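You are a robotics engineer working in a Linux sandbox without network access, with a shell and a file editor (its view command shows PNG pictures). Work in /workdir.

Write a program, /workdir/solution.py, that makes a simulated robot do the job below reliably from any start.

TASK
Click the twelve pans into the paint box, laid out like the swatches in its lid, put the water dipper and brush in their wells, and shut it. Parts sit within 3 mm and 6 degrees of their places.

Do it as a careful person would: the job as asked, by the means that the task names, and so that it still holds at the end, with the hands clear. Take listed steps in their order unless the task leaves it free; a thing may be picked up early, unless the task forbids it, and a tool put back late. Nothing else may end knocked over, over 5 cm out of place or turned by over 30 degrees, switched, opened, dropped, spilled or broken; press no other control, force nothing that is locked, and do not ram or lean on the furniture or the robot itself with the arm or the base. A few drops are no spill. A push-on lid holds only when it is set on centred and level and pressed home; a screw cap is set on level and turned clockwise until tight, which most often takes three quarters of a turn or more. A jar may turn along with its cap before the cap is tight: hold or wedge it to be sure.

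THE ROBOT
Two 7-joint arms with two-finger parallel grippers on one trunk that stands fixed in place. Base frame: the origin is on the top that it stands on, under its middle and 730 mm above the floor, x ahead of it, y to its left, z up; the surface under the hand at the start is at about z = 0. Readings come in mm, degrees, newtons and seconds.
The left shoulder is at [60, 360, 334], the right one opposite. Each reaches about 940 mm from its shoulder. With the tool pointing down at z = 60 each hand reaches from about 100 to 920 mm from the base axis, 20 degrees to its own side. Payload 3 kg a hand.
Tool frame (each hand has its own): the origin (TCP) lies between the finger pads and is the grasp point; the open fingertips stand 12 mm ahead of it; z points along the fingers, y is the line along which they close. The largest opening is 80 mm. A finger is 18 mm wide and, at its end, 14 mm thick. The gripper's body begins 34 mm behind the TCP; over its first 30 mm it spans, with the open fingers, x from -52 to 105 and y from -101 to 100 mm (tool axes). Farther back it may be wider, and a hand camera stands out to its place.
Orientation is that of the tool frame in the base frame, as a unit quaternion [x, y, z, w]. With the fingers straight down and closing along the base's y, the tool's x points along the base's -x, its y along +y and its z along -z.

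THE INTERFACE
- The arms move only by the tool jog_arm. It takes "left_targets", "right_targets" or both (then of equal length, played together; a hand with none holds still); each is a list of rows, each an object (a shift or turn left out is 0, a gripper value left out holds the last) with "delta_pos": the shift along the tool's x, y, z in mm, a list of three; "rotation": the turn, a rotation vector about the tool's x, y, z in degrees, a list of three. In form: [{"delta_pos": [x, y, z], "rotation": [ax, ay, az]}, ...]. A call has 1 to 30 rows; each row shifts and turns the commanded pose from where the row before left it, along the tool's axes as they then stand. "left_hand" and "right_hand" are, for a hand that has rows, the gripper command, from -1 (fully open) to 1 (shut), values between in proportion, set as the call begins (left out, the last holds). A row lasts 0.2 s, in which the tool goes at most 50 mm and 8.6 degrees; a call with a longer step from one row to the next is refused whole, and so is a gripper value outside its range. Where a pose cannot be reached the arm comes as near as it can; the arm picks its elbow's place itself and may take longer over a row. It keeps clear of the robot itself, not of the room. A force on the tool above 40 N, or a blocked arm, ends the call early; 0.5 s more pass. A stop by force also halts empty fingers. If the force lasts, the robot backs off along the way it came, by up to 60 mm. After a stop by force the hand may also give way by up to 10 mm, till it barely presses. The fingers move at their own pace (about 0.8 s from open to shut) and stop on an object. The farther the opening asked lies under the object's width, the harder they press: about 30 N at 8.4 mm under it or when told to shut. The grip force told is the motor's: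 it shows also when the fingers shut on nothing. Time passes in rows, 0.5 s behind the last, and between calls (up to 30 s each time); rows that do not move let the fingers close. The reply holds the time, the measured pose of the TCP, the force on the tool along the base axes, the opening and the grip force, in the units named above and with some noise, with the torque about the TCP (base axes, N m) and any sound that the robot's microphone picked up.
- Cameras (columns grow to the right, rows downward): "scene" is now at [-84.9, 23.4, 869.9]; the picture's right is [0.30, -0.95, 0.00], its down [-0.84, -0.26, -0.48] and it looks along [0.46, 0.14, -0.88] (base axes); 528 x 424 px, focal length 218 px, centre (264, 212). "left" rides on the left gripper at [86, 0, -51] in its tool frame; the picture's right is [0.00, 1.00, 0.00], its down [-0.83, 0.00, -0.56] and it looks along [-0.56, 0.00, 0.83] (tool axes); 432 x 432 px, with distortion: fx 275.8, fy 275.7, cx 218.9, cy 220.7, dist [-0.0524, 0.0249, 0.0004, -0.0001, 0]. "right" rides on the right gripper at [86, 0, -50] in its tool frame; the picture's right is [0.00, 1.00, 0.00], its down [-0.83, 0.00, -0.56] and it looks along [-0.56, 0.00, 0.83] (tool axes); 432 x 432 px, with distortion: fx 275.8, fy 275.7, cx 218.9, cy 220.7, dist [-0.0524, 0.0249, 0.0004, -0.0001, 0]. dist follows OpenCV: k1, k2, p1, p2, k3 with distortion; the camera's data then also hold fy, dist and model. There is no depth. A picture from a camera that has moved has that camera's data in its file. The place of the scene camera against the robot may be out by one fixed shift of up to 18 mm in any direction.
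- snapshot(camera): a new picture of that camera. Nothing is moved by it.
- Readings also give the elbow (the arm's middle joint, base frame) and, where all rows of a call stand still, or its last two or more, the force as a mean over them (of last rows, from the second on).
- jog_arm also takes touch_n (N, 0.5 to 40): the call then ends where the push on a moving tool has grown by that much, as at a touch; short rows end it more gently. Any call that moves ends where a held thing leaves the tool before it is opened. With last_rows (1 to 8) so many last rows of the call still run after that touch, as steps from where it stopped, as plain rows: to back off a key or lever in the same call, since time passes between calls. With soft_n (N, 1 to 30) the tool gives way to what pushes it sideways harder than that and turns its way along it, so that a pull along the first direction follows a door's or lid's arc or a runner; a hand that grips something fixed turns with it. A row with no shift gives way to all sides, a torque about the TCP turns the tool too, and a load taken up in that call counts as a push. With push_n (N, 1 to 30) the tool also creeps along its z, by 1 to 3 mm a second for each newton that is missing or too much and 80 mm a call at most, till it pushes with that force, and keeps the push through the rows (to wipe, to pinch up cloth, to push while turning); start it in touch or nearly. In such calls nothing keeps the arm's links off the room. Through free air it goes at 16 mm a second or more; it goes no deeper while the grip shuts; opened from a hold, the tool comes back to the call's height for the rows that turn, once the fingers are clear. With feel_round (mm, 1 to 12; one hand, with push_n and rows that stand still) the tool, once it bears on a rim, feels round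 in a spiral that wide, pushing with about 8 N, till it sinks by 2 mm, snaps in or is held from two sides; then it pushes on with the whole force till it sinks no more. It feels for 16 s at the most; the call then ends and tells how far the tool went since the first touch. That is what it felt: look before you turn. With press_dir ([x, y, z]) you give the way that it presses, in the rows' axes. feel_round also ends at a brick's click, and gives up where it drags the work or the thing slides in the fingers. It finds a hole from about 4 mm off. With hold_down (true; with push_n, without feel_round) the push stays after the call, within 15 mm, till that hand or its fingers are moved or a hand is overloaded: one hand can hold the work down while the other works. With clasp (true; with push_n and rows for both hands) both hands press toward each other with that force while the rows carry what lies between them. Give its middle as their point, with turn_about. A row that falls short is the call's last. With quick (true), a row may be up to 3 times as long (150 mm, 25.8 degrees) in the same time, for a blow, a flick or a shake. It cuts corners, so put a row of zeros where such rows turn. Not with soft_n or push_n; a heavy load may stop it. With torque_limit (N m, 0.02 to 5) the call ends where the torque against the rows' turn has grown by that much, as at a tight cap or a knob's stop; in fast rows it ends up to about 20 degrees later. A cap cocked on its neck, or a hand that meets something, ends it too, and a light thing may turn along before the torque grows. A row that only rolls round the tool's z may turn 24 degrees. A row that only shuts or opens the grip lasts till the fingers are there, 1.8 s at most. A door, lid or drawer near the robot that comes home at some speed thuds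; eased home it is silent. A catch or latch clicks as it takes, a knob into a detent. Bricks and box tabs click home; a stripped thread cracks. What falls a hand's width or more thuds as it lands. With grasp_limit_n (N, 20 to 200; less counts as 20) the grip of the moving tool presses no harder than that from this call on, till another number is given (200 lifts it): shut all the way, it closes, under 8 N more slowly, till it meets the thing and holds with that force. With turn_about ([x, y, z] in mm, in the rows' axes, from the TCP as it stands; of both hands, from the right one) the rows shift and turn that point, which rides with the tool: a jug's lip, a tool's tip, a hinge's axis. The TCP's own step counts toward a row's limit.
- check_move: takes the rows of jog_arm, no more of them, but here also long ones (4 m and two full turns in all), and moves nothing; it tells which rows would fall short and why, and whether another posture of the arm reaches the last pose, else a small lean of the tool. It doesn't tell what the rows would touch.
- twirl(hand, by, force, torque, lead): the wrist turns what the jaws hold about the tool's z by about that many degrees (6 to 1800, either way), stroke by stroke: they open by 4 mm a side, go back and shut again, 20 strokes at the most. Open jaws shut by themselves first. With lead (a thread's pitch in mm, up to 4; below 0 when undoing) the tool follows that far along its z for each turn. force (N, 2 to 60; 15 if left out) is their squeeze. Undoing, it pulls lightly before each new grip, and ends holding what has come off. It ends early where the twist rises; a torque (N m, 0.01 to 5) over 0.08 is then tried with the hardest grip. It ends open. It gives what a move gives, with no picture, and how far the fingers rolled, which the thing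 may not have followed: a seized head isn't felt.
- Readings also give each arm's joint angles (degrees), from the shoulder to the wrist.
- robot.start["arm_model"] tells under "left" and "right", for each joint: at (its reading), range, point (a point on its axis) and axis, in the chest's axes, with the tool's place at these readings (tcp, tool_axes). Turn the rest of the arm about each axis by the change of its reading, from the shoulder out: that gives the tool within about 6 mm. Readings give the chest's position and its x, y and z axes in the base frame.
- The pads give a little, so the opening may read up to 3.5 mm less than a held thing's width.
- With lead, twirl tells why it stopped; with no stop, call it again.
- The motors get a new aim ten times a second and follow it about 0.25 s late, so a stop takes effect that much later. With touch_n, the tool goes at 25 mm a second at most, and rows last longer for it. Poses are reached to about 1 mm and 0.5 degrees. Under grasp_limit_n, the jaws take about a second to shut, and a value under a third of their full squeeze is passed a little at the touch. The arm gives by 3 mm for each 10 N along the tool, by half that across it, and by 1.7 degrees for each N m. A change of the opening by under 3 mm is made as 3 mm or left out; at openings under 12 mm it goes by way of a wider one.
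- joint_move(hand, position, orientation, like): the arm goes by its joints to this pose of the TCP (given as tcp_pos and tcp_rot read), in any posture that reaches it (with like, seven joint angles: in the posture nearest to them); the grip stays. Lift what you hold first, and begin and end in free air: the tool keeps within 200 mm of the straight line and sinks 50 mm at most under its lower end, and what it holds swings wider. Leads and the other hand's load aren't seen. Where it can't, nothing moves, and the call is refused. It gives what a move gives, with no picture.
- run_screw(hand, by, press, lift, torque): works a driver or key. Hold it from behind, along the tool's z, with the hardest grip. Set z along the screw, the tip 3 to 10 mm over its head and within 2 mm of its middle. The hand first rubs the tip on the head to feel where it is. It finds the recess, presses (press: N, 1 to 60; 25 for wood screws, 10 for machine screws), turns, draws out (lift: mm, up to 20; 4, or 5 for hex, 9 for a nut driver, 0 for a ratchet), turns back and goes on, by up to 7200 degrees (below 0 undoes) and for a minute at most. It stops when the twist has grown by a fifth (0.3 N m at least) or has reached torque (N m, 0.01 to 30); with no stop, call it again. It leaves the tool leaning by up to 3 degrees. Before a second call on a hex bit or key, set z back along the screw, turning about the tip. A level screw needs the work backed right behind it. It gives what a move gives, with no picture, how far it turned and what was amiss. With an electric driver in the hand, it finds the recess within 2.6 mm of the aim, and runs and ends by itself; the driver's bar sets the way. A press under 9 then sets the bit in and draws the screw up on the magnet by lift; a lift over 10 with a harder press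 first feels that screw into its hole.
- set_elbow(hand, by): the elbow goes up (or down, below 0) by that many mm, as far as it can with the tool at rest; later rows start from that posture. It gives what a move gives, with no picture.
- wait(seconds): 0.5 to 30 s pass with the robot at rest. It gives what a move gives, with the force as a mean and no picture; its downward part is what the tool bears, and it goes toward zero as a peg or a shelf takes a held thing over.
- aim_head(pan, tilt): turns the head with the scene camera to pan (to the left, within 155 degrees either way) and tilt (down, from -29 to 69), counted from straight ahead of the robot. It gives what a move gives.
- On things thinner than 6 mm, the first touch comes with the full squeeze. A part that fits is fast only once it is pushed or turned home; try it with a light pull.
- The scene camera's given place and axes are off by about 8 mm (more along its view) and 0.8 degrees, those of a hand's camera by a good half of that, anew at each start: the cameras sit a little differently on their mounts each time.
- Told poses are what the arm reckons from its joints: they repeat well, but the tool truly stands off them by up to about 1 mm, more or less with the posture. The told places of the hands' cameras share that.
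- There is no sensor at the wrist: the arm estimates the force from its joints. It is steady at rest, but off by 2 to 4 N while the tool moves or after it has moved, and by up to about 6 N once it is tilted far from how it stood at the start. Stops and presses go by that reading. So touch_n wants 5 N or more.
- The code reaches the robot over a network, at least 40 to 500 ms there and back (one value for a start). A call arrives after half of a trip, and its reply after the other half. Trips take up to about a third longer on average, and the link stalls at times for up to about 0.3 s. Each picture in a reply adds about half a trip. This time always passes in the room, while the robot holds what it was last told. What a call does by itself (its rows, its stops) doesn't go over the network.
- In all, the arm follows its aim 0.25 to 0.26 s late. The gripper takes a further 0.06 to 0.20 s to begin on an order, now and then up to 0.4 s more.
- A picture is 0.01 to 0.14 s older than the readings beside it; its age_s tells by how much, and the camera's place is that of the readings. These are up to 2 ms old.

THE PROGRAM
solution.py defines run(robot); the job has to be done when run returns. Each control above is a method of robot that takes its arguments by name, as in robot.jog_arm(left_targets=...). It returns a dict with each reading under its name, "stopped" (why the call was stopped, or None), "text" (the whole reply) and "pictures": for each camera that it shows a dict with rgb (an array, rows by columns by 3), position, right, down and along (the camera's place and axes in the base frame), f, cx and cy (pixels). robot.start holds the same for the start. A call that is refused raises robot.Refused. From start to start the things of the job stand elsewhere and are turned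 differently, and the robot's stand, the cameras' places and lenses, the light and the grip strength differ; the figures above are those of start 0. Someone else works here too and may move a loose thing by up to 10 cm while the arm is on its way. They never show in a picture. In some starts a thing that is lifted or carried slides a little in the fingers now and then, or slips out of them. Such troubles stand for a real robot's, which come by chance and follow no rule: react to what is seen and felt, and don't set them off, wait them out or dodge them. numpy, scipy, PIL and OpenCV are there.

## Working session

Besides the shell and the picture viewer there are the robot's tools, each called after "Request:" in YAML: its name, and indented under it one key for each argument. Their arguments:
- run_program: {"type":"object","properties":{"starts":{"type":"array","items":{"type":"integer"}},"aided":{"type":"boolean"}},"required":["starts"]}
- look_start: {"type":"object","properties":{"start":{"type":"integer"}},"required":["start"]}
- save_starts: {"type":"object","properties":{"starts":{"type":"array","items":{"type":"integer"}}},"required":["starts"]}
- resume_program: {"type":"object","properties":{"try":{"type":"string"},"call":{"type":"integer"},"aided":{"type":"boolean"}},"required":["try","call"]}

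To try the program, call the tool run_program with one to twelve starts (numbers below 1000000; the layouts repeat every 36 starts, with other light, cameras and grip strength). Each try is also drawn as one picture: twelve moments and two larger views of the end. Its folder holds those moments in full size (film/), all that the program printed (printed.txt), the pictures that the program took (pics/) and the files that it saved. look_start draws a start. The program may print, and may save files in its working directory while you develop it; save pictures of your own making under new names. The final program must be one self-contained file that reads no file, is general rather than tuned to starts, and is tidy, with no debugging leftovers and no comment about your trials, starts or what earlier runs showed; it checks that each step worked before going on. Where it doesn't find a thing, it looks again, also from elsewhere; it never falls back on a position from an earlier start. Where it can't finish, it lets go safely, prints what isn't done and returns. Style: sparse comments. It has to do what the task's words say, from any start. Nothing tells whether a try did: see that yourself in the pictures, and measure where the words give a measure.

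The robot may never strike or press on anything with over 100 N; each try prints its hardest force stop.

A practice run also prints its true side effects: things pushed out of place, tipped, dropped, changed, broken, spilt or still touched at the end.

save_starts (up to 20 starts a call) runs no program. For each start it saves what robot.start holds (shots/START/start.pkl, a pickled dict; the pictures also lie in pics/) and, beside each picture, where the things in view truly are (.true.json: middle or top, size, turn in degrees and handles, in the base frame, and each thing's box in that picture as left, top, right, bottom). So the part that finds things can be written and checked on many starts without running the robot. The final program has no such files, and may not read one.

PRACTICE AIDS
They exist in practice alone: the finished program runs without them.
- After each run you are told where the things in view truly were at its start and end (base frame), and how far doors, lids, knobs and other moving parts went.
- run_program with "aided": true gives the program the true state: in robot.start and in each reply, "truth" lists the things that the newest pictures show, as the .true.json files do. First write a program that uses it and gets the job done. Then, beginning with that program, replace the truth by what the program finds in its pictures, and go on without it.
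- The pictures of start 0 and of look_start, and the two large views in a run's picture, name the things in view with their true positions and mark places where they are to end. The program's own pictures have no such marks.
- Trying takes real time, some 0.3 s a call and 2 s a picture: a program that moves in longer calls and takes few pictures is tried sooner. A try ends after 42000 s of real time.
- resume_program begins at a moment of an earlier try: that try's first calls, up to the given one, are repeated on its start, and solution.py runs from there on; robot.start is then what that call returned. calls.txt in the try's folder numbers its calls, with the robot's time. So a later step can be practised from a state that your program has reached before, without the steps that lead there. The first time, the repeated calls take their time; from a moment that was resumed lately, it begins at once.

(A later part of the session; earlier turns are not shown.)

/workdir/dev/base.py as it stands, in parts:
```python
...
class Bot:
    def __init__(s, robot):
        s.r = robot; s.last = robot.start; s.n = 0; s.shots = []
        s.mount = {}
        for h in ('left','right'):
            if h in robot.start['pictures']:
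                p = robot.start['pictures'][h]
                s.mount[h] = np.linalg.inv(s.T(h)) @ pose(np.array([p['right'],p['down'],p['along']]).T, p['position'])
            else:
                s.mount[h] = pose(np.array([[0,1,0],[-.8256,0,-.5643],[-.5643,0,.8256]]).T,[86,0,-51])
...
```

Request:
run_program:
  starts: [1]
  aided: true

```text
start 1: the program ran to its end; ended at 73 s after 70 calls; force stops 0; side effects: none; picture: runs/005_start1/film.png
truly, at the start (base frame, mm): paint box middle [450.0, 100.0, 15.0], turned -180.0 degrees; water dipper middle [214.0, -91.0, 17.0], turned -175.0 degrees; watercolor brush middle [706.0, -66.0, 14.0], turned -63.0 degrees; yellow paint pan middle [270.0, 62.0, 15.0], turned 132.0 degrees; orange paint pan middle [208.0, 65.0, 15.0], turned 60.0 degrees; red paint pan middle [115.0, 235.0, 7.0], turned 46.0 degrees; pink paint pan middle [681.0, 74.0, 15.0], turned 130.0 degrees; purple paint pan middle [64.0, 57.0, 13.0], turned -106.0 degrees; blue paint pan middle [554.0, 249.0, 7.0], turned -30.0 degrees; teal paint pan middle [115.0, 101.0, 15.0], turned -157.0 degrees; green paint pan middle [575.0, 184.0, 12.0], turned -167.0 degrees; beige paint pan middle [761.0, 96.0, 15.0], turned 93.0 degrees; brown paint pan middle [660.0, 226.0, 7.0], turned 162.0 degrees; gray paint pan middle [767.0, 161.0, 15.0], turned -139.0 degrees; black paint pan middle [404.0, 243.0, 7.0], turned 100.0 degrees; paint box lid middle [450.0, -35.0, 46.0], turned to 150.0 degrees (shut 0.0, open 150.0)
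truly, at the end (base frame, mm): paint box middle [450.0, 100.0, 15.0], turned -180.0 degrees; water dipper middle [214.0, -91.0, 17.0], turned -175.0 degrees; watercolor brush middle [706.0, -66.0, 14.0], turned -63.0 degrees; red paint pan middle [115.0, 235.0, 7.0], turned 46.0 degrees; pink paint pan middle [681.0, 74.0, 15.0], turned 130.0 degrees; purple paint pan middle [64.0, 57.0, 13.0], turned -106.0 degrees; teal paint pan middle [115.0, 101.0, 15.0], turned -157.0 degrees; beige paint pan middle [761.0, 96.0, 15.0], turned 93.0 degrees; gray paint pan middle [767.0, 161.0, 15.0], turned -139.0 degrees; paint box lid middle [450.0, -35.0, 46.0], turned to 150.0 degrees (shut 0.0, open 150.0); paint box leaflet middle [432.0, -282.0, 133.0], turned -178.0 degrees; green project board middle [450.0, 10.0, 4.0], turned -180.0 degrees
truly, parts that move: paint box lid turns from 0 (shut) to 150 (open) degrees: 150 at the start, 150 to 150 on the way, 150 at the end
f: [230.0, -130.0]"]
t51.6 left [575.6, 184.1, 149.2] err [ 0.6  0.1 -0.8] 0.0 F[-1.6, -0.3, 0.1] o80.2 g0.1 st=None [] ["left joints allow a turn about the tool's z of: [230.0, -140.0]"]
t52.6 left [575.2, 184.1, 65.7] err [0.2 0.1 0.7] 0.3 F[-0.6, -0.1, 0.1] o80.2 g0.0 st=None [] ["left joints allow a turn about the tool's z of: [270.0, -140.0]"]
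t53.9 left [574.1, 184.1, 150.0] err [-0.9  0.1  0. ] 0.4 F[-0.2, -0.4, -0.4] o80.2 g0.1 st=None [] ["left joints allow a turn about the tool's z of: [230.0, -140.0]"]
t54.8 left [554.8, 248.8, 149.9] err [ 0.8 -0.2 -0.1] 0.2 F[0.3, -0.6, -0.5] o80.2 g0.0 st=None [] ["left joints allow a turn about the tool's z of: [220.0, -140.0]"]
t55.9 left [554.3, 249.3, 65.0] err [0.3 0.3 0. ] 0.4 F[-1.3, -0.3, 0.3] o80.2 g0.1 st=None [] ["left joints allow a turn about the tool's z of: [260.0, -150.0]"]
t57.0 left [553.6, 249.5, 150.1] err [-0.4  0.5  0.1] 0.2 F[-0.2, -0.3, -0.1] o80.2 g0.2 st=None [] ["left joints allow a turn about the tool's z of: [220.0, -150.0]"]
t59.9 left [705.3, -65.8, 152.4] err [-0.7  0.2  2.4] 0.3 F[-0.7, -0.1, 0.0] o80.2 g0.0 st=None [] ["left joints allow a turn about the tool's z of: [250.0, -100.0]"]
t61.0 left [706.2, -65.8, 64.8] err [ 0.2  0.2 -0.2] 0.3 F[-0.7, -0.9, 0.0] o80.2 g0.0 st=None [] ["left joints allow a turn about the tool's z of: [250.0, -100.0]"]
t62.7 left [705.9, -67.6, 148.5] err [-0.1 -1.6 -1.5] 0.5 F[-0.2, -0.3, -1.1] o80.2 g0.0 st=None [] ["left joints allow a turn about the tool's z of: [250.0, -100.0]"]
t65.7 left [270.1, 62.9, 150.4] err [0.1 0.9 0.4] 0.3 F[-1.2, 0.5, -0.3] o80.2 g0.1 st=None [] ["left joints allow a turn about the tool's z of: [310.0, -60.0]"]
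t66.9 left [269.8, 61.3, 49.8] err [-0.2 -0.7 -0.2] 0.4 F[0.2, -0.6, 0.2] o80.2 g0.0 st=None [] ["left joints allow a turn about the tool's z of: [310.0, -110.0]"]
t68.1 left [269.0, 62.4, 149.4] err [-1.   0.4 -0.6] 0.4 F[0.6, -0.9, 0.0] o80.2 g0.1 st=None [] ["left joints allow a turn about the tool's z of: [310.0, -50.0]"]
t70.2 left [214.0, -90.7, 151.1] err [0.  0.3 1.1] 0.4 F[-0.7, -0.9, -0.6] o80.2 g0.0 st=None [] ["left joints allow a turn about the tool's z of: [280.0, -80.0]"]
t71.5 left [214.0, -90.9, 50.0] err [0.  0.1 0. ] 0.3 F[-0.5, -0.4, 0.2] o80.2 g0.0 st=None [] ["left joints allow a turn about the tool's z of: [320.0, -90.0]"]
t73.4 left [213.2, -91.7, 149.3] err [-0.8 -0.7 -0.7] 0.2 F[-1.5, 1.3, -0.9] o80.2 g0.0 st=None [] ["left joints allow a turn about the tool's z of: [280.0, -80.0]"]
```

```bash
cd /workdir; ls runs/005_start1; cut -c1-170 runs/005_start1/printed.txt | grep '^t[0-9]' | head -24; cat > dev/sheet.py <<'E'
import pickle,sys,cv2,numpy as np
def sheet(ims, out, cols=4, scale=1.0, labels=None):
    H=max(i.shape[0] for i in ims); W=max(i.shape[1] for i in ims)
    o=[]
    for k,i in enumerate(ims):
        c=np.zeros((H,W,3),np.uint8); c[:i.shape[0],:i.shape[1]]=i if i.ndim==3 else i[:,:,None]
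        if scale!=1: c=cv2.resize(c,None,fx=scale,fy=scale,interpolation=cv2.INTER_CUBIC if scale>1 else cv2.INTER_AREA)
        if labels: cv2.putText(c,str(labels[k]),(3,13),0,0.45,(0,0,0),3); cv2.putText(c,str(labels[k]),(3,13),0,0.45,(255,255,0),1)
        o.append(c)
    while len(o)%cols: o.append(np.zeros_like(o[0]))
    cv2.imwrite(out,np.vstack([np.hstack(o[i:i+cols]) for i in range(0,len(o),cols)])[:,:,::-1])
if __name__=='__main__':
    S=pickle.load(open(sys.argv[1]+'/shots.pkl','rb'))
    idx=eval(sys.argv[2]); cols=int(sys.argv[3]); sc=float(sys.argv[4])
    sheet([S[i]['pictures'][S[i]['cam']]['rgb'] for i in idx], sys.argv[5] if len(sys.argv)>5 else 'v/a.png', cols, sc, [f"{i} {S[i]['tag']}" for i in idx])
E
python3 dev/sheet.py runs/005_start1 "[6,4,2,5,3,1]" 3 1.4 v/a.png;python3 dev/sheet.py runs/005_start1 "[7,8,9,10]" 2 1.8 v/b.png; python3 dev/sheet.py runs/005_start1 "range(12,24)" 4 1 v/c.png; python3 -c "
import cv2; a=cv2.imread('v/a.png'); cv2.imwrite('v/a.png',a[::-1,::-1])"
```

```text
calls.txt
film
film.png
pics
printed.txt
shots.pkl
solution.py
t3.1 right [450.6, -359.3, 519.4] err [ 0.6  0.7 -0.6] 0.2 F[1.2, -2.0, 2.5] o80.2 g0.1 st=None [] ["right joints allow a turn about the tool's z of: [190.0, -280.0]"]
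t7.5 left [330.1, -256.9, 166.9] err [1.  0.2 0.1] 0.2 F[-1.2, 0.4, 0.5] o80.2 g0.1 st=None [] ["left joints allow a turn about the tool's z of: [220.0, -170.0]"]
t8.8 left [328.4, -292.8, 286.6] err [-0.7  0.3 -0.2] 0.1 F[-0.7, 0.3, -0.8] o80.2 g0.2 st=None [] ["left joints allow a turn about the tool's z of: [210.0, -140.0]"]
t10.3 left [450.5, -257.0, 169.1] err [1.4 0.1 2.3] 0.3 F[-0.8, 1.0, 4.6] o79.8 g0.1 st=None [] ["left joints allow a turn about the tool's z of: [200.0, -170.0]"]
t12.2 left [448.4, -289.4, 271.4] err [ -0.7   3.7 -15.4] 0.1 F[-1.0, 0.0, -1.4] o80.2 g0.1 st=None [] ['left hand out of reach, approached as far as the arm can: row 3 (
t13.8 left [569.3, -257.1, 167.9] err [0.2 0.  1.1] 0.3 F[0.1, -0.4, 1.5] o80.2 g0.1 st=None [] ["left joints allow a turn about the tool's z of: [180.0, -170.0]"]
t15.5 left [568.2, -288.4, 270.8] err [ -0.9   4.7 -16. ] 0.4 F[0.7, 0.0, -0.4] o80.2 g0.0 st=None [] ['left hand out of reach, approached as far as the arm can: row 3 (r
t18.5 left [448.6, -130.8, 312.2] err [-0.5 -0.8  0.8] 0.3 F[-0.7, -0.3, 0.5] o80.2 g0.0 st=None [] ["left joints allow a turn about the tool's z of: [200.0, -170.0]"]
t22.5 left [494.2, 49.7, 166.3] err [-0.3  0.6 -2.3] 0.3 F[0.6, 0.5, -0.3] o80.2 g0.1 st=None [] ["left joints allow a turn about the tool's z of: [280.0, -100.0]"]
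t23.5 left [494.8, 99.2, 98.5] err [ 0.3  0.1 -0.1] 0.1 F[-0.4, 1.5, 0.0] o80.2 g0.0 st=None [] ["left joints allow a turn about the tool's z of: [270.0, -110.0]"]
t24.5 left [444.6, 108.3, 49.6] err [ 0.1 -0.8  1. ] 0.3 F[0.7, 0.2, -0.1] o80.2 g0.0 st=None [] ["left joints allow a turn about the tool's z of: [270.0, -110.0]"]
t25.7 left [535.0, 110.0, 47.7] err [ 0.5  0.9 -0.9] 0.4 F[1.4, 1.3, 0.0] o80.2 g0.1 st=None [] ["left joints allow a turn about the tool's z of: [270.0, -110.0]"]
t27.3 left [399.1, 108.8, 75.6] err [-0.9 -1.2  0.6] 0.2 F[-0.2, -0.3, -0.8] o80.2 g0.1 st=None [] ["left joints allow a turn about the tool's z of: [290.0, -130.0]"]
t28.5 left [500.6, 110.5, 74.1] err [ 0.6  0.5 -0.9] 0.3 F[0.5, -0.2, -0.8] o80.2 g0.1 st=None [] ["left joints allow a turn about the tool's z of: [280.0, -130.0]"]
t31.7 left [399.6, 110.0, 75.1] err [-0.4  0.   0.1] 0.2 F[-0.7, -0.8, -0.6] o80.2 g0.0 st=None [] ["left joints allow a turn about the tool's z of: [200.0, -220.0]"]
t32.9 left [500.2, 110.3, 74.7] err [ 0.2  0.3 -0.3] 0.3 F[-0.7, -0.8, 0.2] o80.2 g0.2 st=None [] ["left joints allow a turn about the tool's z of: [190.0, -220.0]"]
t34.3 left [449.8, -0.5, 130.2] err [-0.2 -0.5  0.2] 0.3 F[-0.8, -0.8, -0.6] o80.2 g0.0 st=None [] ["left joints allow a turn about the tool's z of: [200.0, -170.0]"]
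t35.4 left [450.5, -89.5, 130.2] err [0.5 0.5 0.2] 0.2 F[-0.5, 0.0, -0.1] o80.2 g0.1 st=None [] ["left joints allow a turn about the tool's z of: [200.0, -190.0]"]
t38.4 left [449.9, -90.5, 130.7] err [-0.1 -0.5  0.7] 0.3 F[-1.2, -0.6, -1.3] o80.2 g0.0 st=None [] ["left joints allow a turn about the tool's z of: [290.0, -100.0]"]
t41.4 left [450.0, -90.7, 129.6] err [ 0.  -0.7 -0.4] 0.2 F[-0.6, -0.2, -0.2] o80.2 g0.1 st=None [] ["left joints allow a turn about the tool's z of: [360.0, -10.0]"]
t44.4 left [449.9, 170.3, 130.6] err [-0.1  0.3  0.6] 0.3 F[-0.6, -0.4, 0.1] o80.2 g0.1 st=None [] ["left joints allow a turn about the tool's z of: [230.0, -130.0]"]
t47.4 left [449.3, 170.7, 49.5] err [-0.7  0.7 -0.5] 0.4 F[0.1, -0.8, 0.3] o80.2 g0.0 st=None [] ["left joints allow a turn about the tool's z of: [190.0, -230.0]"]
t50.5 left [450.4, 169.4, 130.7] err [ 0.4 -0.6  0.7] 0.4 F[-1.1, -0.4, -0.3] o80.2 g0.0 st=None [] ["left joints allow a turn about the tool's z of: [230.0, -130.0]"]
t51.6 left [575.6, 184.1, 149.2] err [ 0.6  0.1 -0.8] 0.0 F[-1.6, -0.3, 0.1] o80.2 g0.1 st=None [] ["left joints allow a turn about the tool's z of: [230.0, -140.0]"]
```

View /workdir/v/a.png

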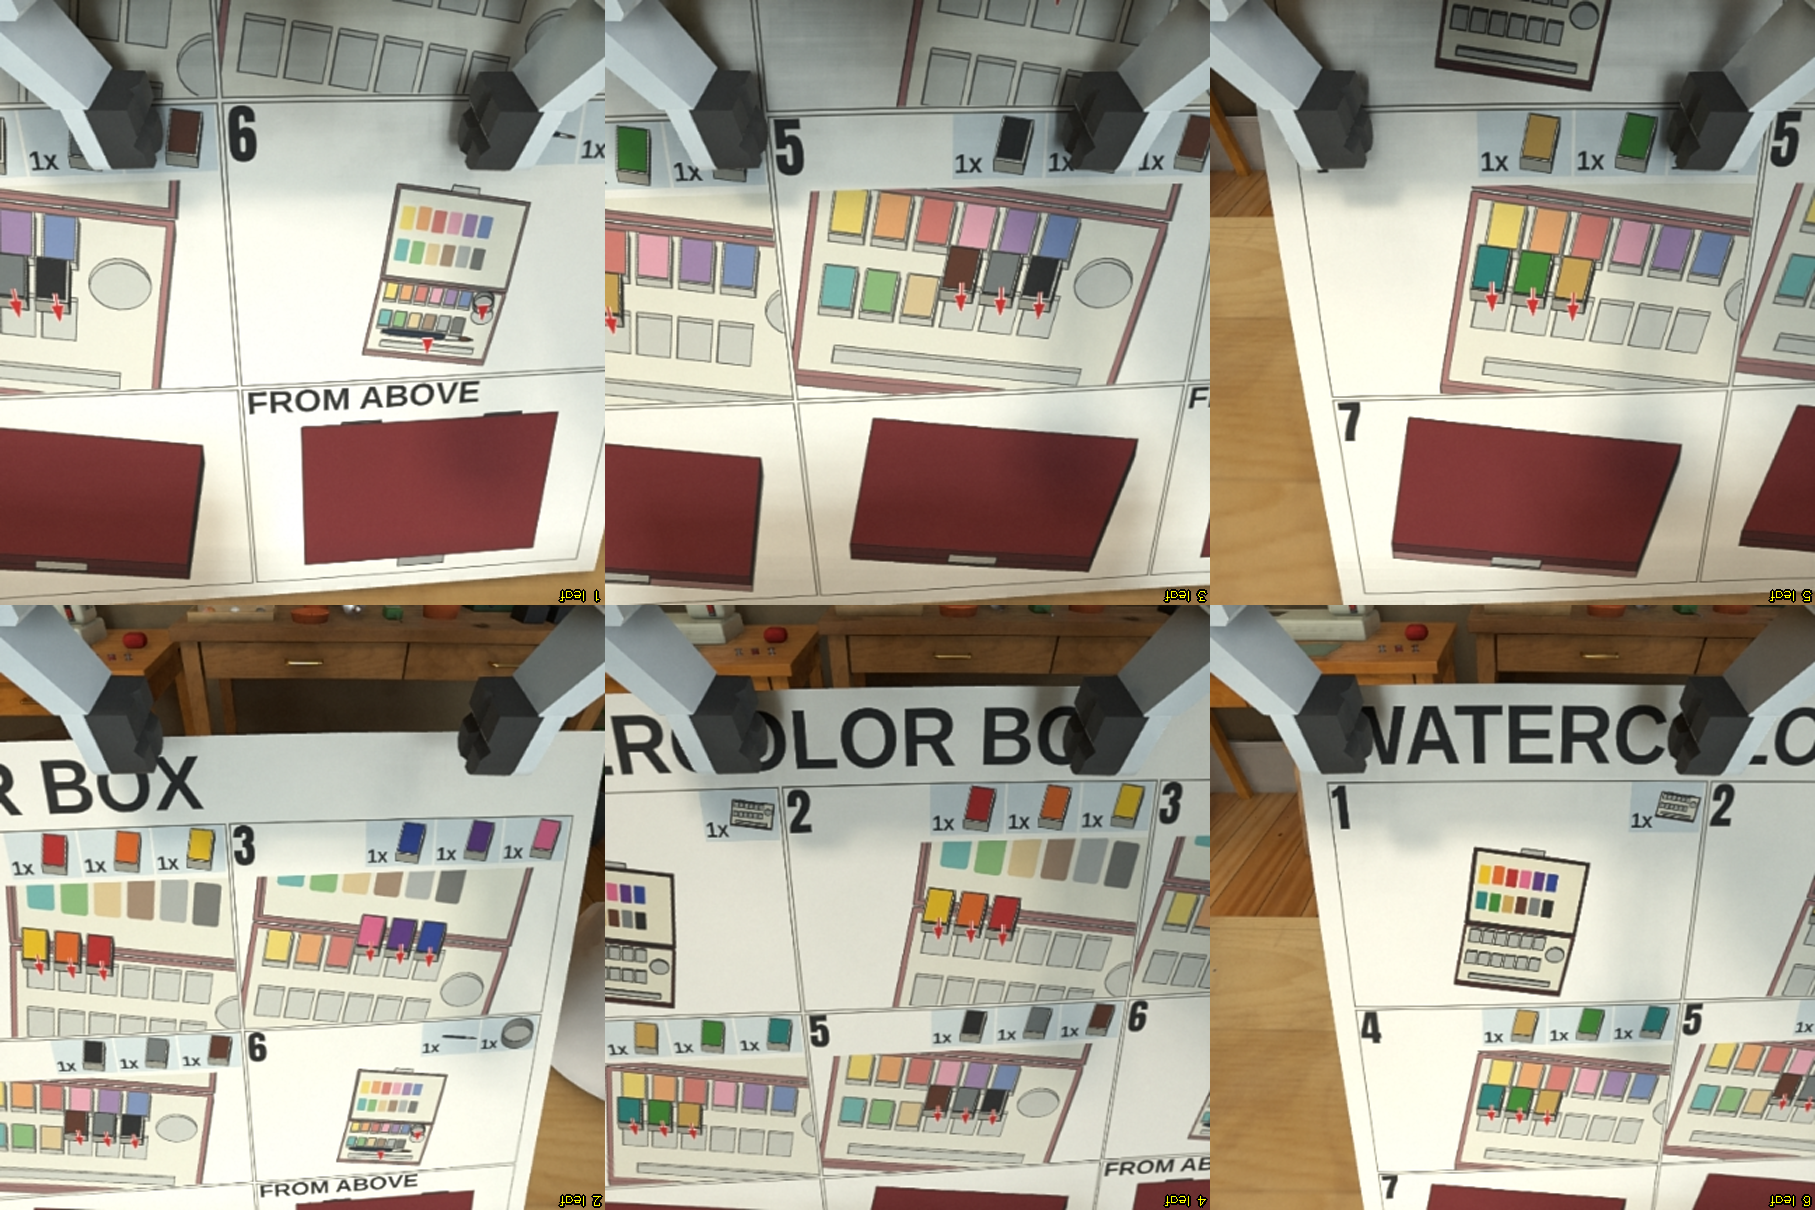

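View /workdir/v/b.png

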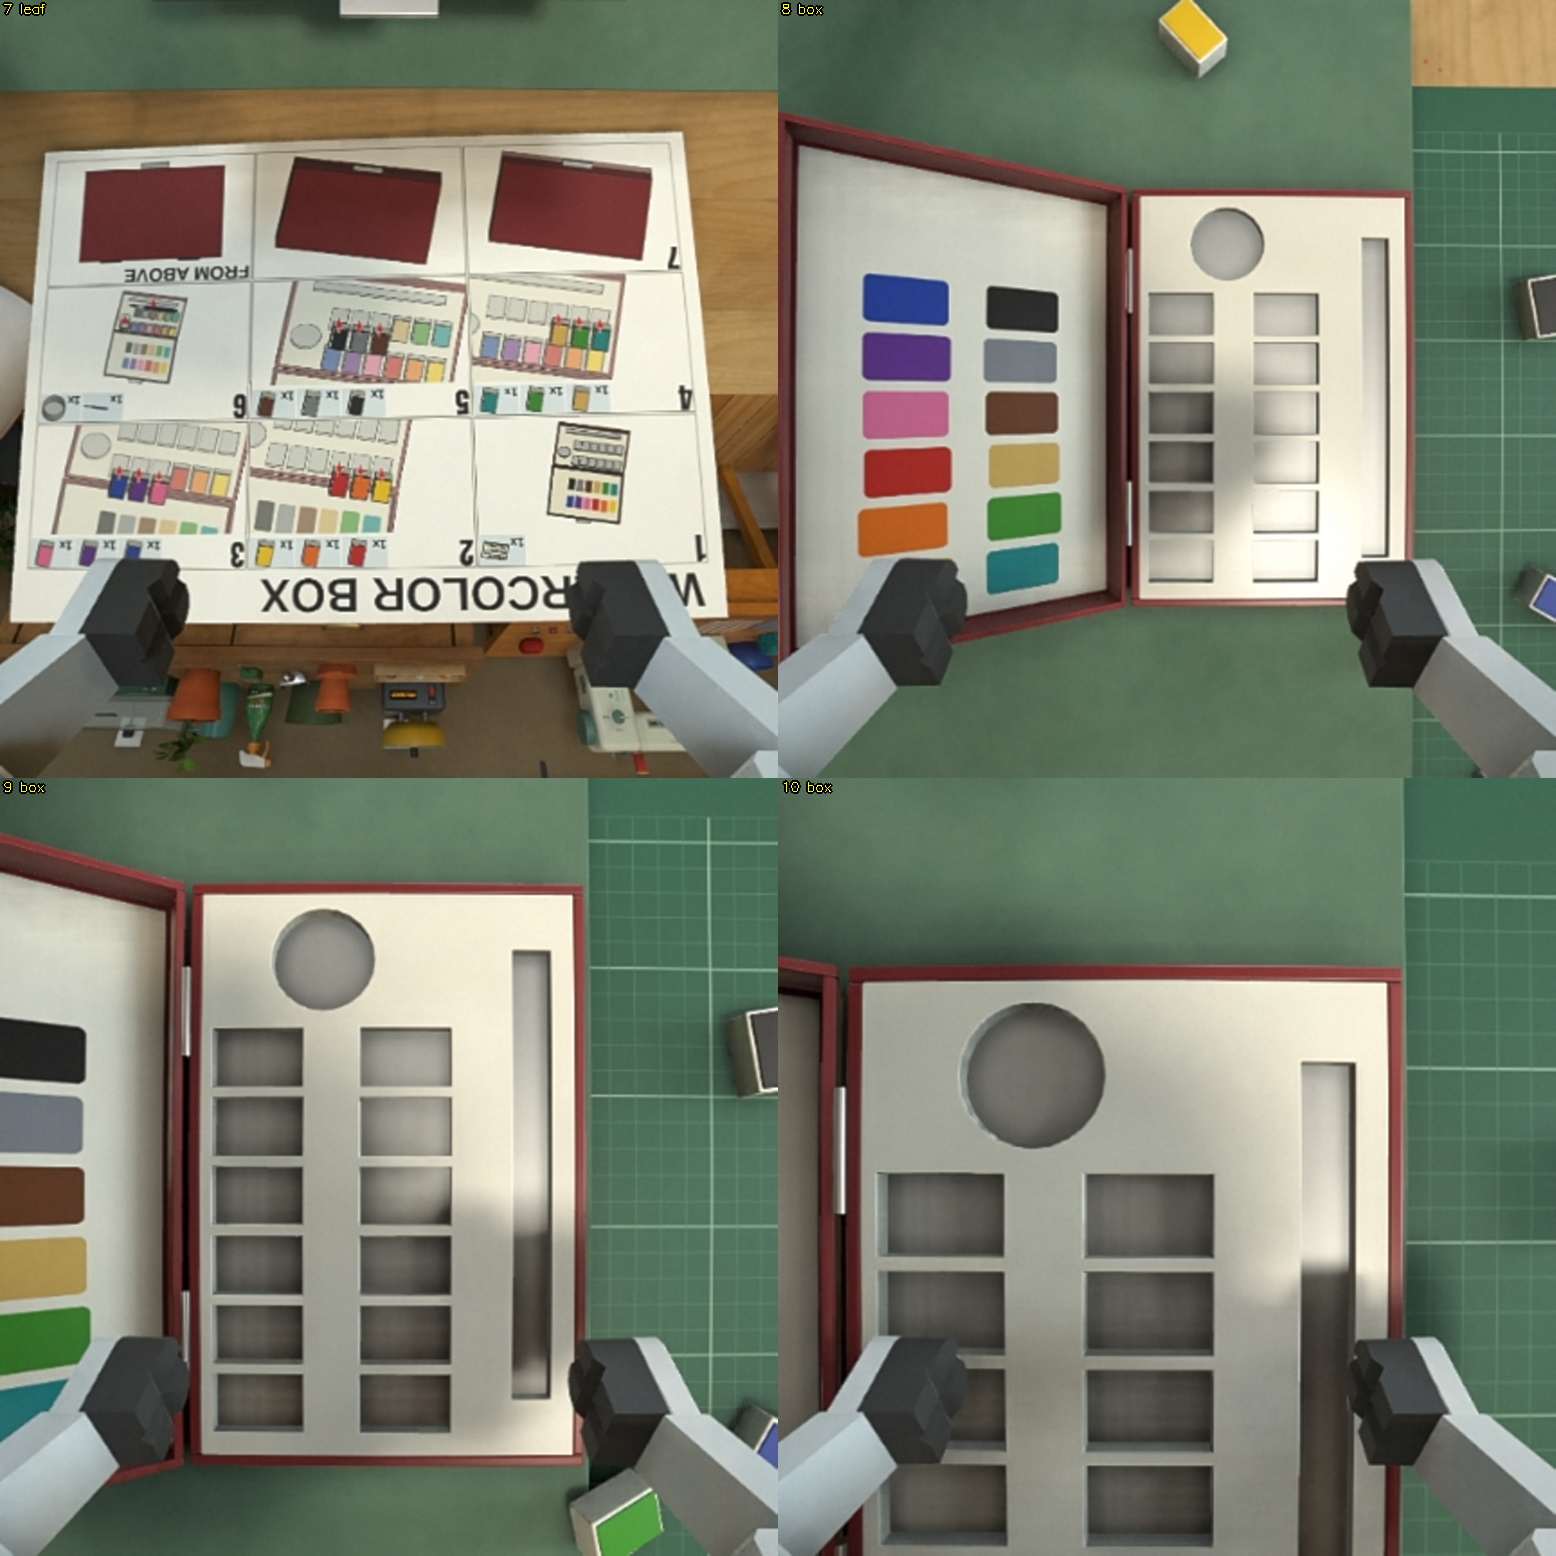

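View /workdir/v/c.png

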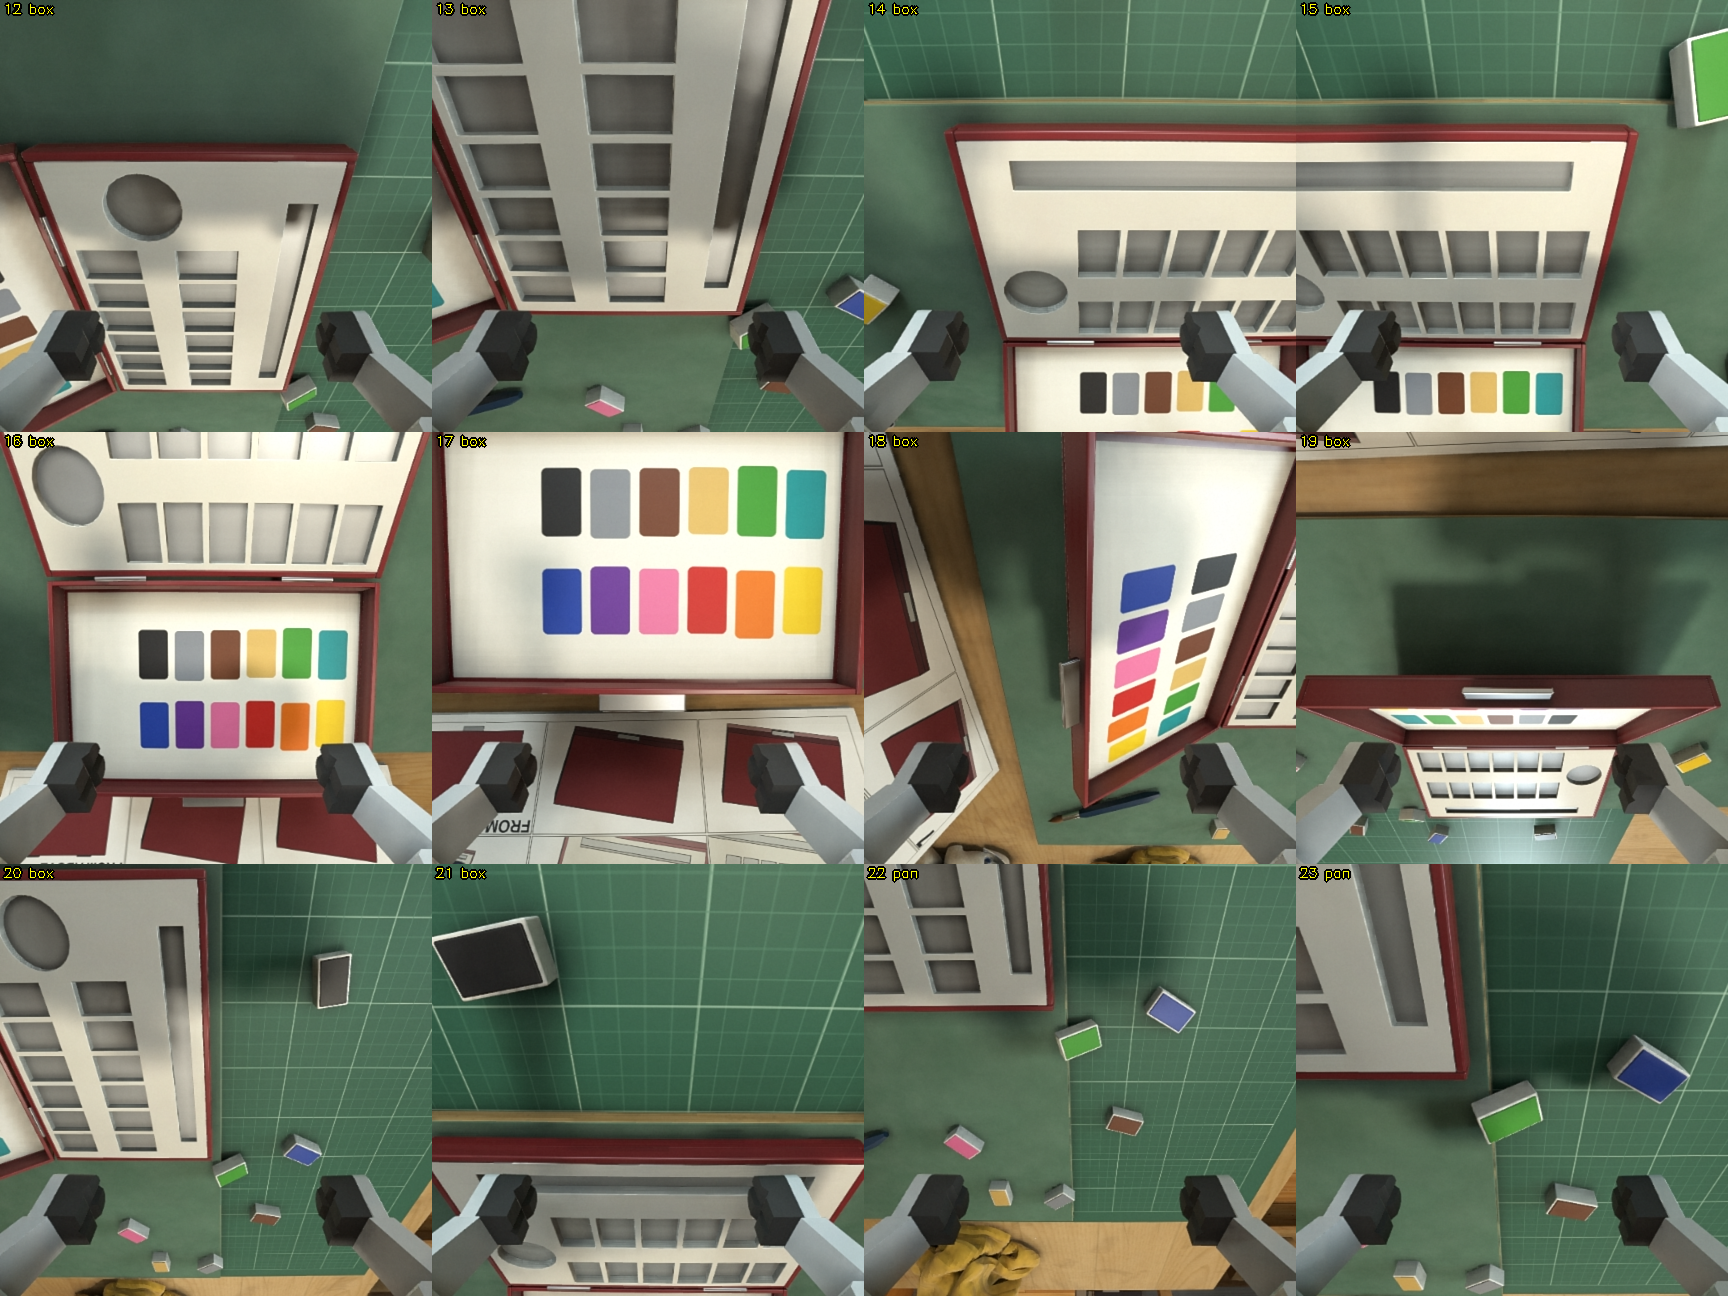

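```bash
cd /workdir; python3 dev/sheet.py runs/005_start1 "[25,26,27,29,30,31]" 3 1.3 v/a.png; cat > dev/cam.py <<'E'
import numpy as np, cv2
def proj(p, P):
    P=np.asarray(P,float); R=np.array([p['right'],p['down'],p['along']])
    c=(P-p['position'])@R.T; x=c[...,0]/c[...,2]; y=c[...,1]/c[...,2]
    k=p.get('dist',[0]*5); r2=x*x+y*y; g=1+k[0]*r2+k[1]*r2*r2+k[4]*r2**3
    xd=x*g+2*k[2]*x*y+k[3]*(r2+2*x*x); yd=y*g+k[2]*(r2+2*y*y)+2*k[3]*x*y
    return np.stack([p['f']*xd+p['cx'],p.get('fy',p['f'])*yd+p['cy']],-1)
def rect(p,o,u,v,ur,vr,res):
    a,b=np.meshgrid(np.arange(*ur,1/res),np.arange(*vr,1/res))
    P=np.array(o)+a[...,None]*np.array(u)+b[...,None]*np.array(v)
    m=proj(p,P).astype(np.float32)
    return cv2.remap(p['rgb'],m[...,0],m[...,1],cv2.INTER_CUBIC)
E
python3 - <<'E'
import sys; sys.path.insert(0,'dev')
from cam import *; import pickle
S=pickle.load(open('runs/005_start1/shots.pkl','rb'))
p=S[9]['pictures']['left']; print({k:v for k,v in p.items() if k!='rgb'})
for t in S[9]['truth']: 
    if 'pan' not in t['name']: print(t)
for t in S[7]['truth']: 
    if 'leaf' in t['name']: print(t)
im=rect(p,[450,100,22],[-1,0,0],[0,1,0],(-110,110),(-80,80),6).copy()
for x in range(-100,101,10): cv2.putText(im,str(x),((x+110)*6-8,12),0,.35,(255,255,0)); cv2.line(im,((x+110)*6,14),((x+110)*6,24),(255,255,0))
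for y in range(-70,71,10): cv2.putText(im,str(-y),(0,(y+80)*6+4),0,.35,(255,255,0)); cv2.line(im,(26,(y+80)*6),(36,(y+80)*6),(255,255,0))
cv2.imwrite('v/b.png',im[:,:,::-1])
import json
for s in range(0,36,3):
    d=pickle.load(open(f'shots/{s}/start.pkl','rb'))
    from base import *
    class R: start=d
    b=Bot(R)
    for h in ('left','right'):
        p=d['pictures'][h]; print(s,h,np.round(b.mount[h][:3,3],1),np.round(Rot.from_matrix(b.mount[h][:3,:3]).as_euler('xyz',degrees=True),2),p['f'],p['fy'],p['cx'],p['cy'],p['dist'])
E
```

```text
{'position': array([450.3,  99.7, 189.7]), 'right': array([6.e-04, 1.e+00, 9.e-04]), 'down': array([ 1.e+00, -6.e-04, -3.e-04]), 'along': array([-3.e-04,  9.e-04, -1.e+00]), 'f': 275.8, 'cx': 218.9, 'cy': 220.7, 'fy': 275.7, 'dist': array([-0.0524,  0.0249,  0.0004, -0.0001,  0.    ]), 'model': 'radial', 'age_s': 0.023}
{'name': 'paint box', 'centre': [450.0, 100.0, 15.0], 'size': [200.0, 135.0, 14.0], 'yaw': -180.0, 'tilt': 0, 'foot_top_z': [8.0, 22.0]}
{'name': 'water dipper', 'centre': [214.0, -91.0, 17.0], 'size': [34.0, 34.0, 17.0], 'yaw': -175.0, 'tilt': 0, 'foot_top_z': [8.0, 25.0]}
{'name': 'watercolor brush', 'centre': [706.0, -66.0, 14.0], 'size': [150.0, 13.0, 11.0], 'yaw': -63.0, 'tilt': 0, 'foot_top_z': [8.0, 19.0]}
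{'name': 'green project board', 'centre': [450.0, 10.0, 4.0], 'size': [760.0, 330.0, 8.0], 'yaw': -180.0, 'tilt': 0, 'foot_top_z': [0.0, 8.0]}
{'name': 'paint box leaflet', 'centre': [432.0, -282.0, 133.0], 'size': [420.0, 193.0, 265.0], 'yaw': -178.0, 'tilt': 0, 'foot_top_z': [0.0, 265.0]}
0 left [ 88.1   0.8 -50.8] [-3.424e+01  3.000e-02  8.998e+01] 275.8 275.7 218.9 220.7 [-0.0524  0.0249  0.0004 -0.0001  0.    ]
0 right [ 85.6  -0.6 -51. ] [-3.432e+01  3.000e-02  8.992e+01] 275.8 275.7 218.9 220.7 [-0.0524  0.0249  0.0004 -0.0001  0.    ]
3 left [ 88.3   0.8 -50.6] [-3.408e+01 -3.000e-02  8.994e+01] 275.8 275.7 218.9 220.7 [-0.0524  0.0249  0.0004 -0.0001  0.    ]
3 right [ 85.5  -0.7 -51.1] [-3.408e+01 -2.000e-02  8.995e+01] 275.8 275.7 218.9 220.7 [-0.0524  0.0249  0.0004 -0.0001  0.    ]
6 left [ 88.3   0.5 -50.4] [-3.425e+01 -5.000e-02  9.012e+01] 275.8 275.7 218.9 220.7 [-0.0524  0.0249  0.0004 -0.0001  0.    ]
6 right [ 85.3  -0.8 -50.6] [-3.428e+01 -7.000e-02  9.006e+01] 275.8 275.7 218.9 220.7 [-0.0524  0.0249  0.0004 -0.0001  0.    ]
9 left [ 87.9   0.6 -50.7] [-3.424e+01 -7.000e-02  8.992e+01] 275.8 275.7 218.9 220.7 [-0.0524  0.0249  0.0004 -0.0001  0.    ]
9 right [ 85.5  -0.7 -50.7] [-3.422e+01 -7.000e-02  8.996e+01] 275.8 275.7 218.9 220.7 [-0.0524  0.0249  0.0004 -0.0001  0.    ]
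12 left [ 88.1   0.7 -50.4] [-3.439e+01  1.000e-02  8.994e+01] 275.8 275.7 218.9 220.7 [-0.0524  0.0249  0.0004 -0.0001  0.    ]
12 right [ 85.5  -0.5 -50.7] [-3.437e+01  8.000e-02  8.996e+01] 275.8 275.7 218.9 220.7 [-0.0524  0.0249  0.0004 -0.0001  0.    ]
15 left [ 88.1   0.9 -50.7] [-3.413e+01  4.000e-02  9.003e+01] 275.8 275.7 218.9 220.7 [-0.0524  0.0249  0.0004 -0.0001  0.    ]
15 right [ 85.5  -0.7 -50.6] [-3.405e+01  1.000e-02  8.999e+01] 275.8 275.7 218.9 220.7 [-0.0524  0.0249  0.0004 -0.0001  0.    ]
18 left [ 88.    0.4 -50.7] [-34.18   0.    90.06] 275.8 275.7 218.9 220.7 [-0.0524  0.0249  0.0004 -0.0001  0.    ]
18 right [ 85.6  -0.7 -50.7] [-3.418e+01  1.000e-02  8.995e+01] 275.8 275.7 218.9 220.7 [-0.0524  0.0249  0.0004 -0.0001  0.    ]
21 left [ 87.9   0.6 -50.8] [-3.427e+01  4.000e-02  8.992e+01] 275.8 275.7 218.9 220.7 [-0.0524  0.0249  0.0004 -0.0001  0.    ]
21 right [ 85.6  -1.  -50.6] [-3.431e+01  2.000e-02  8.992e+01] 275.8 275.7 218.9 220.7 [-0.0524  0.0249  0.0004 -0.0001  0.    ]
24 left [ 88.4   0.9 -50.7] [-3.425e+01 -7.000e-02  9.004e+01] 275.8 275.7 218.9 220.7 [-0.0524  0.0249  0.0004 -0.0001  0.    ]
24 right [ 85.7  -0.7 -50.9] [-3.420e+01 -6.000e-02  8.998e+01] 275.8 275.7 218.9 220.7 [-0.0524  0.0249  0.0004 -0.0001  0.    ]
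27 left [ 87.8   0.6 -50.5] [-3.426e+01  6.000e-02  9.002e+01] 275.8 275.7 218.9 220.7 [-0.0524  0.0249  0.0004 -0.0001  0.    ]
27 right [ 85.4  -0.8 -50.7] [-3.427e+01  7.000e-02  9.004e+01] 275.8 275.7 218.9 220.7 [-0.0524  0.0249  0.0004 -0.0001  0.    ]
30 left [ 87.9   0.7 -50.7] [-3.429e+01 -4.000e-02  9.010e+01] 275.8 275.7 218.9 220.7 [-0.0524  0.0249  0.0004 -0.0001  0.    ]
30 right [ 85.5  -0.7 -50.6] [-3.429e+01 -1.000e-02  9.016e+01] 275.8 275.7 218.9 220.7 [-0.0524  0.0249  0.0004 -0.0001  0.    ]
33 left [ 87.8   0.4 -50.7] [-3.420e+01 -8.000e-02  9.005e+01] 275.8 275.7 218.9 220.7 [-0.0524  0.0249  0.0004 -0.0001  0.    ]
33 right [ 85.6  -0.9 -50.9] [-34.21  -0.1   90.02] 275.8 275.7 218.9 220.7 [-0.0524  0.0249  0.0004 -0.0001  0.    ]
```

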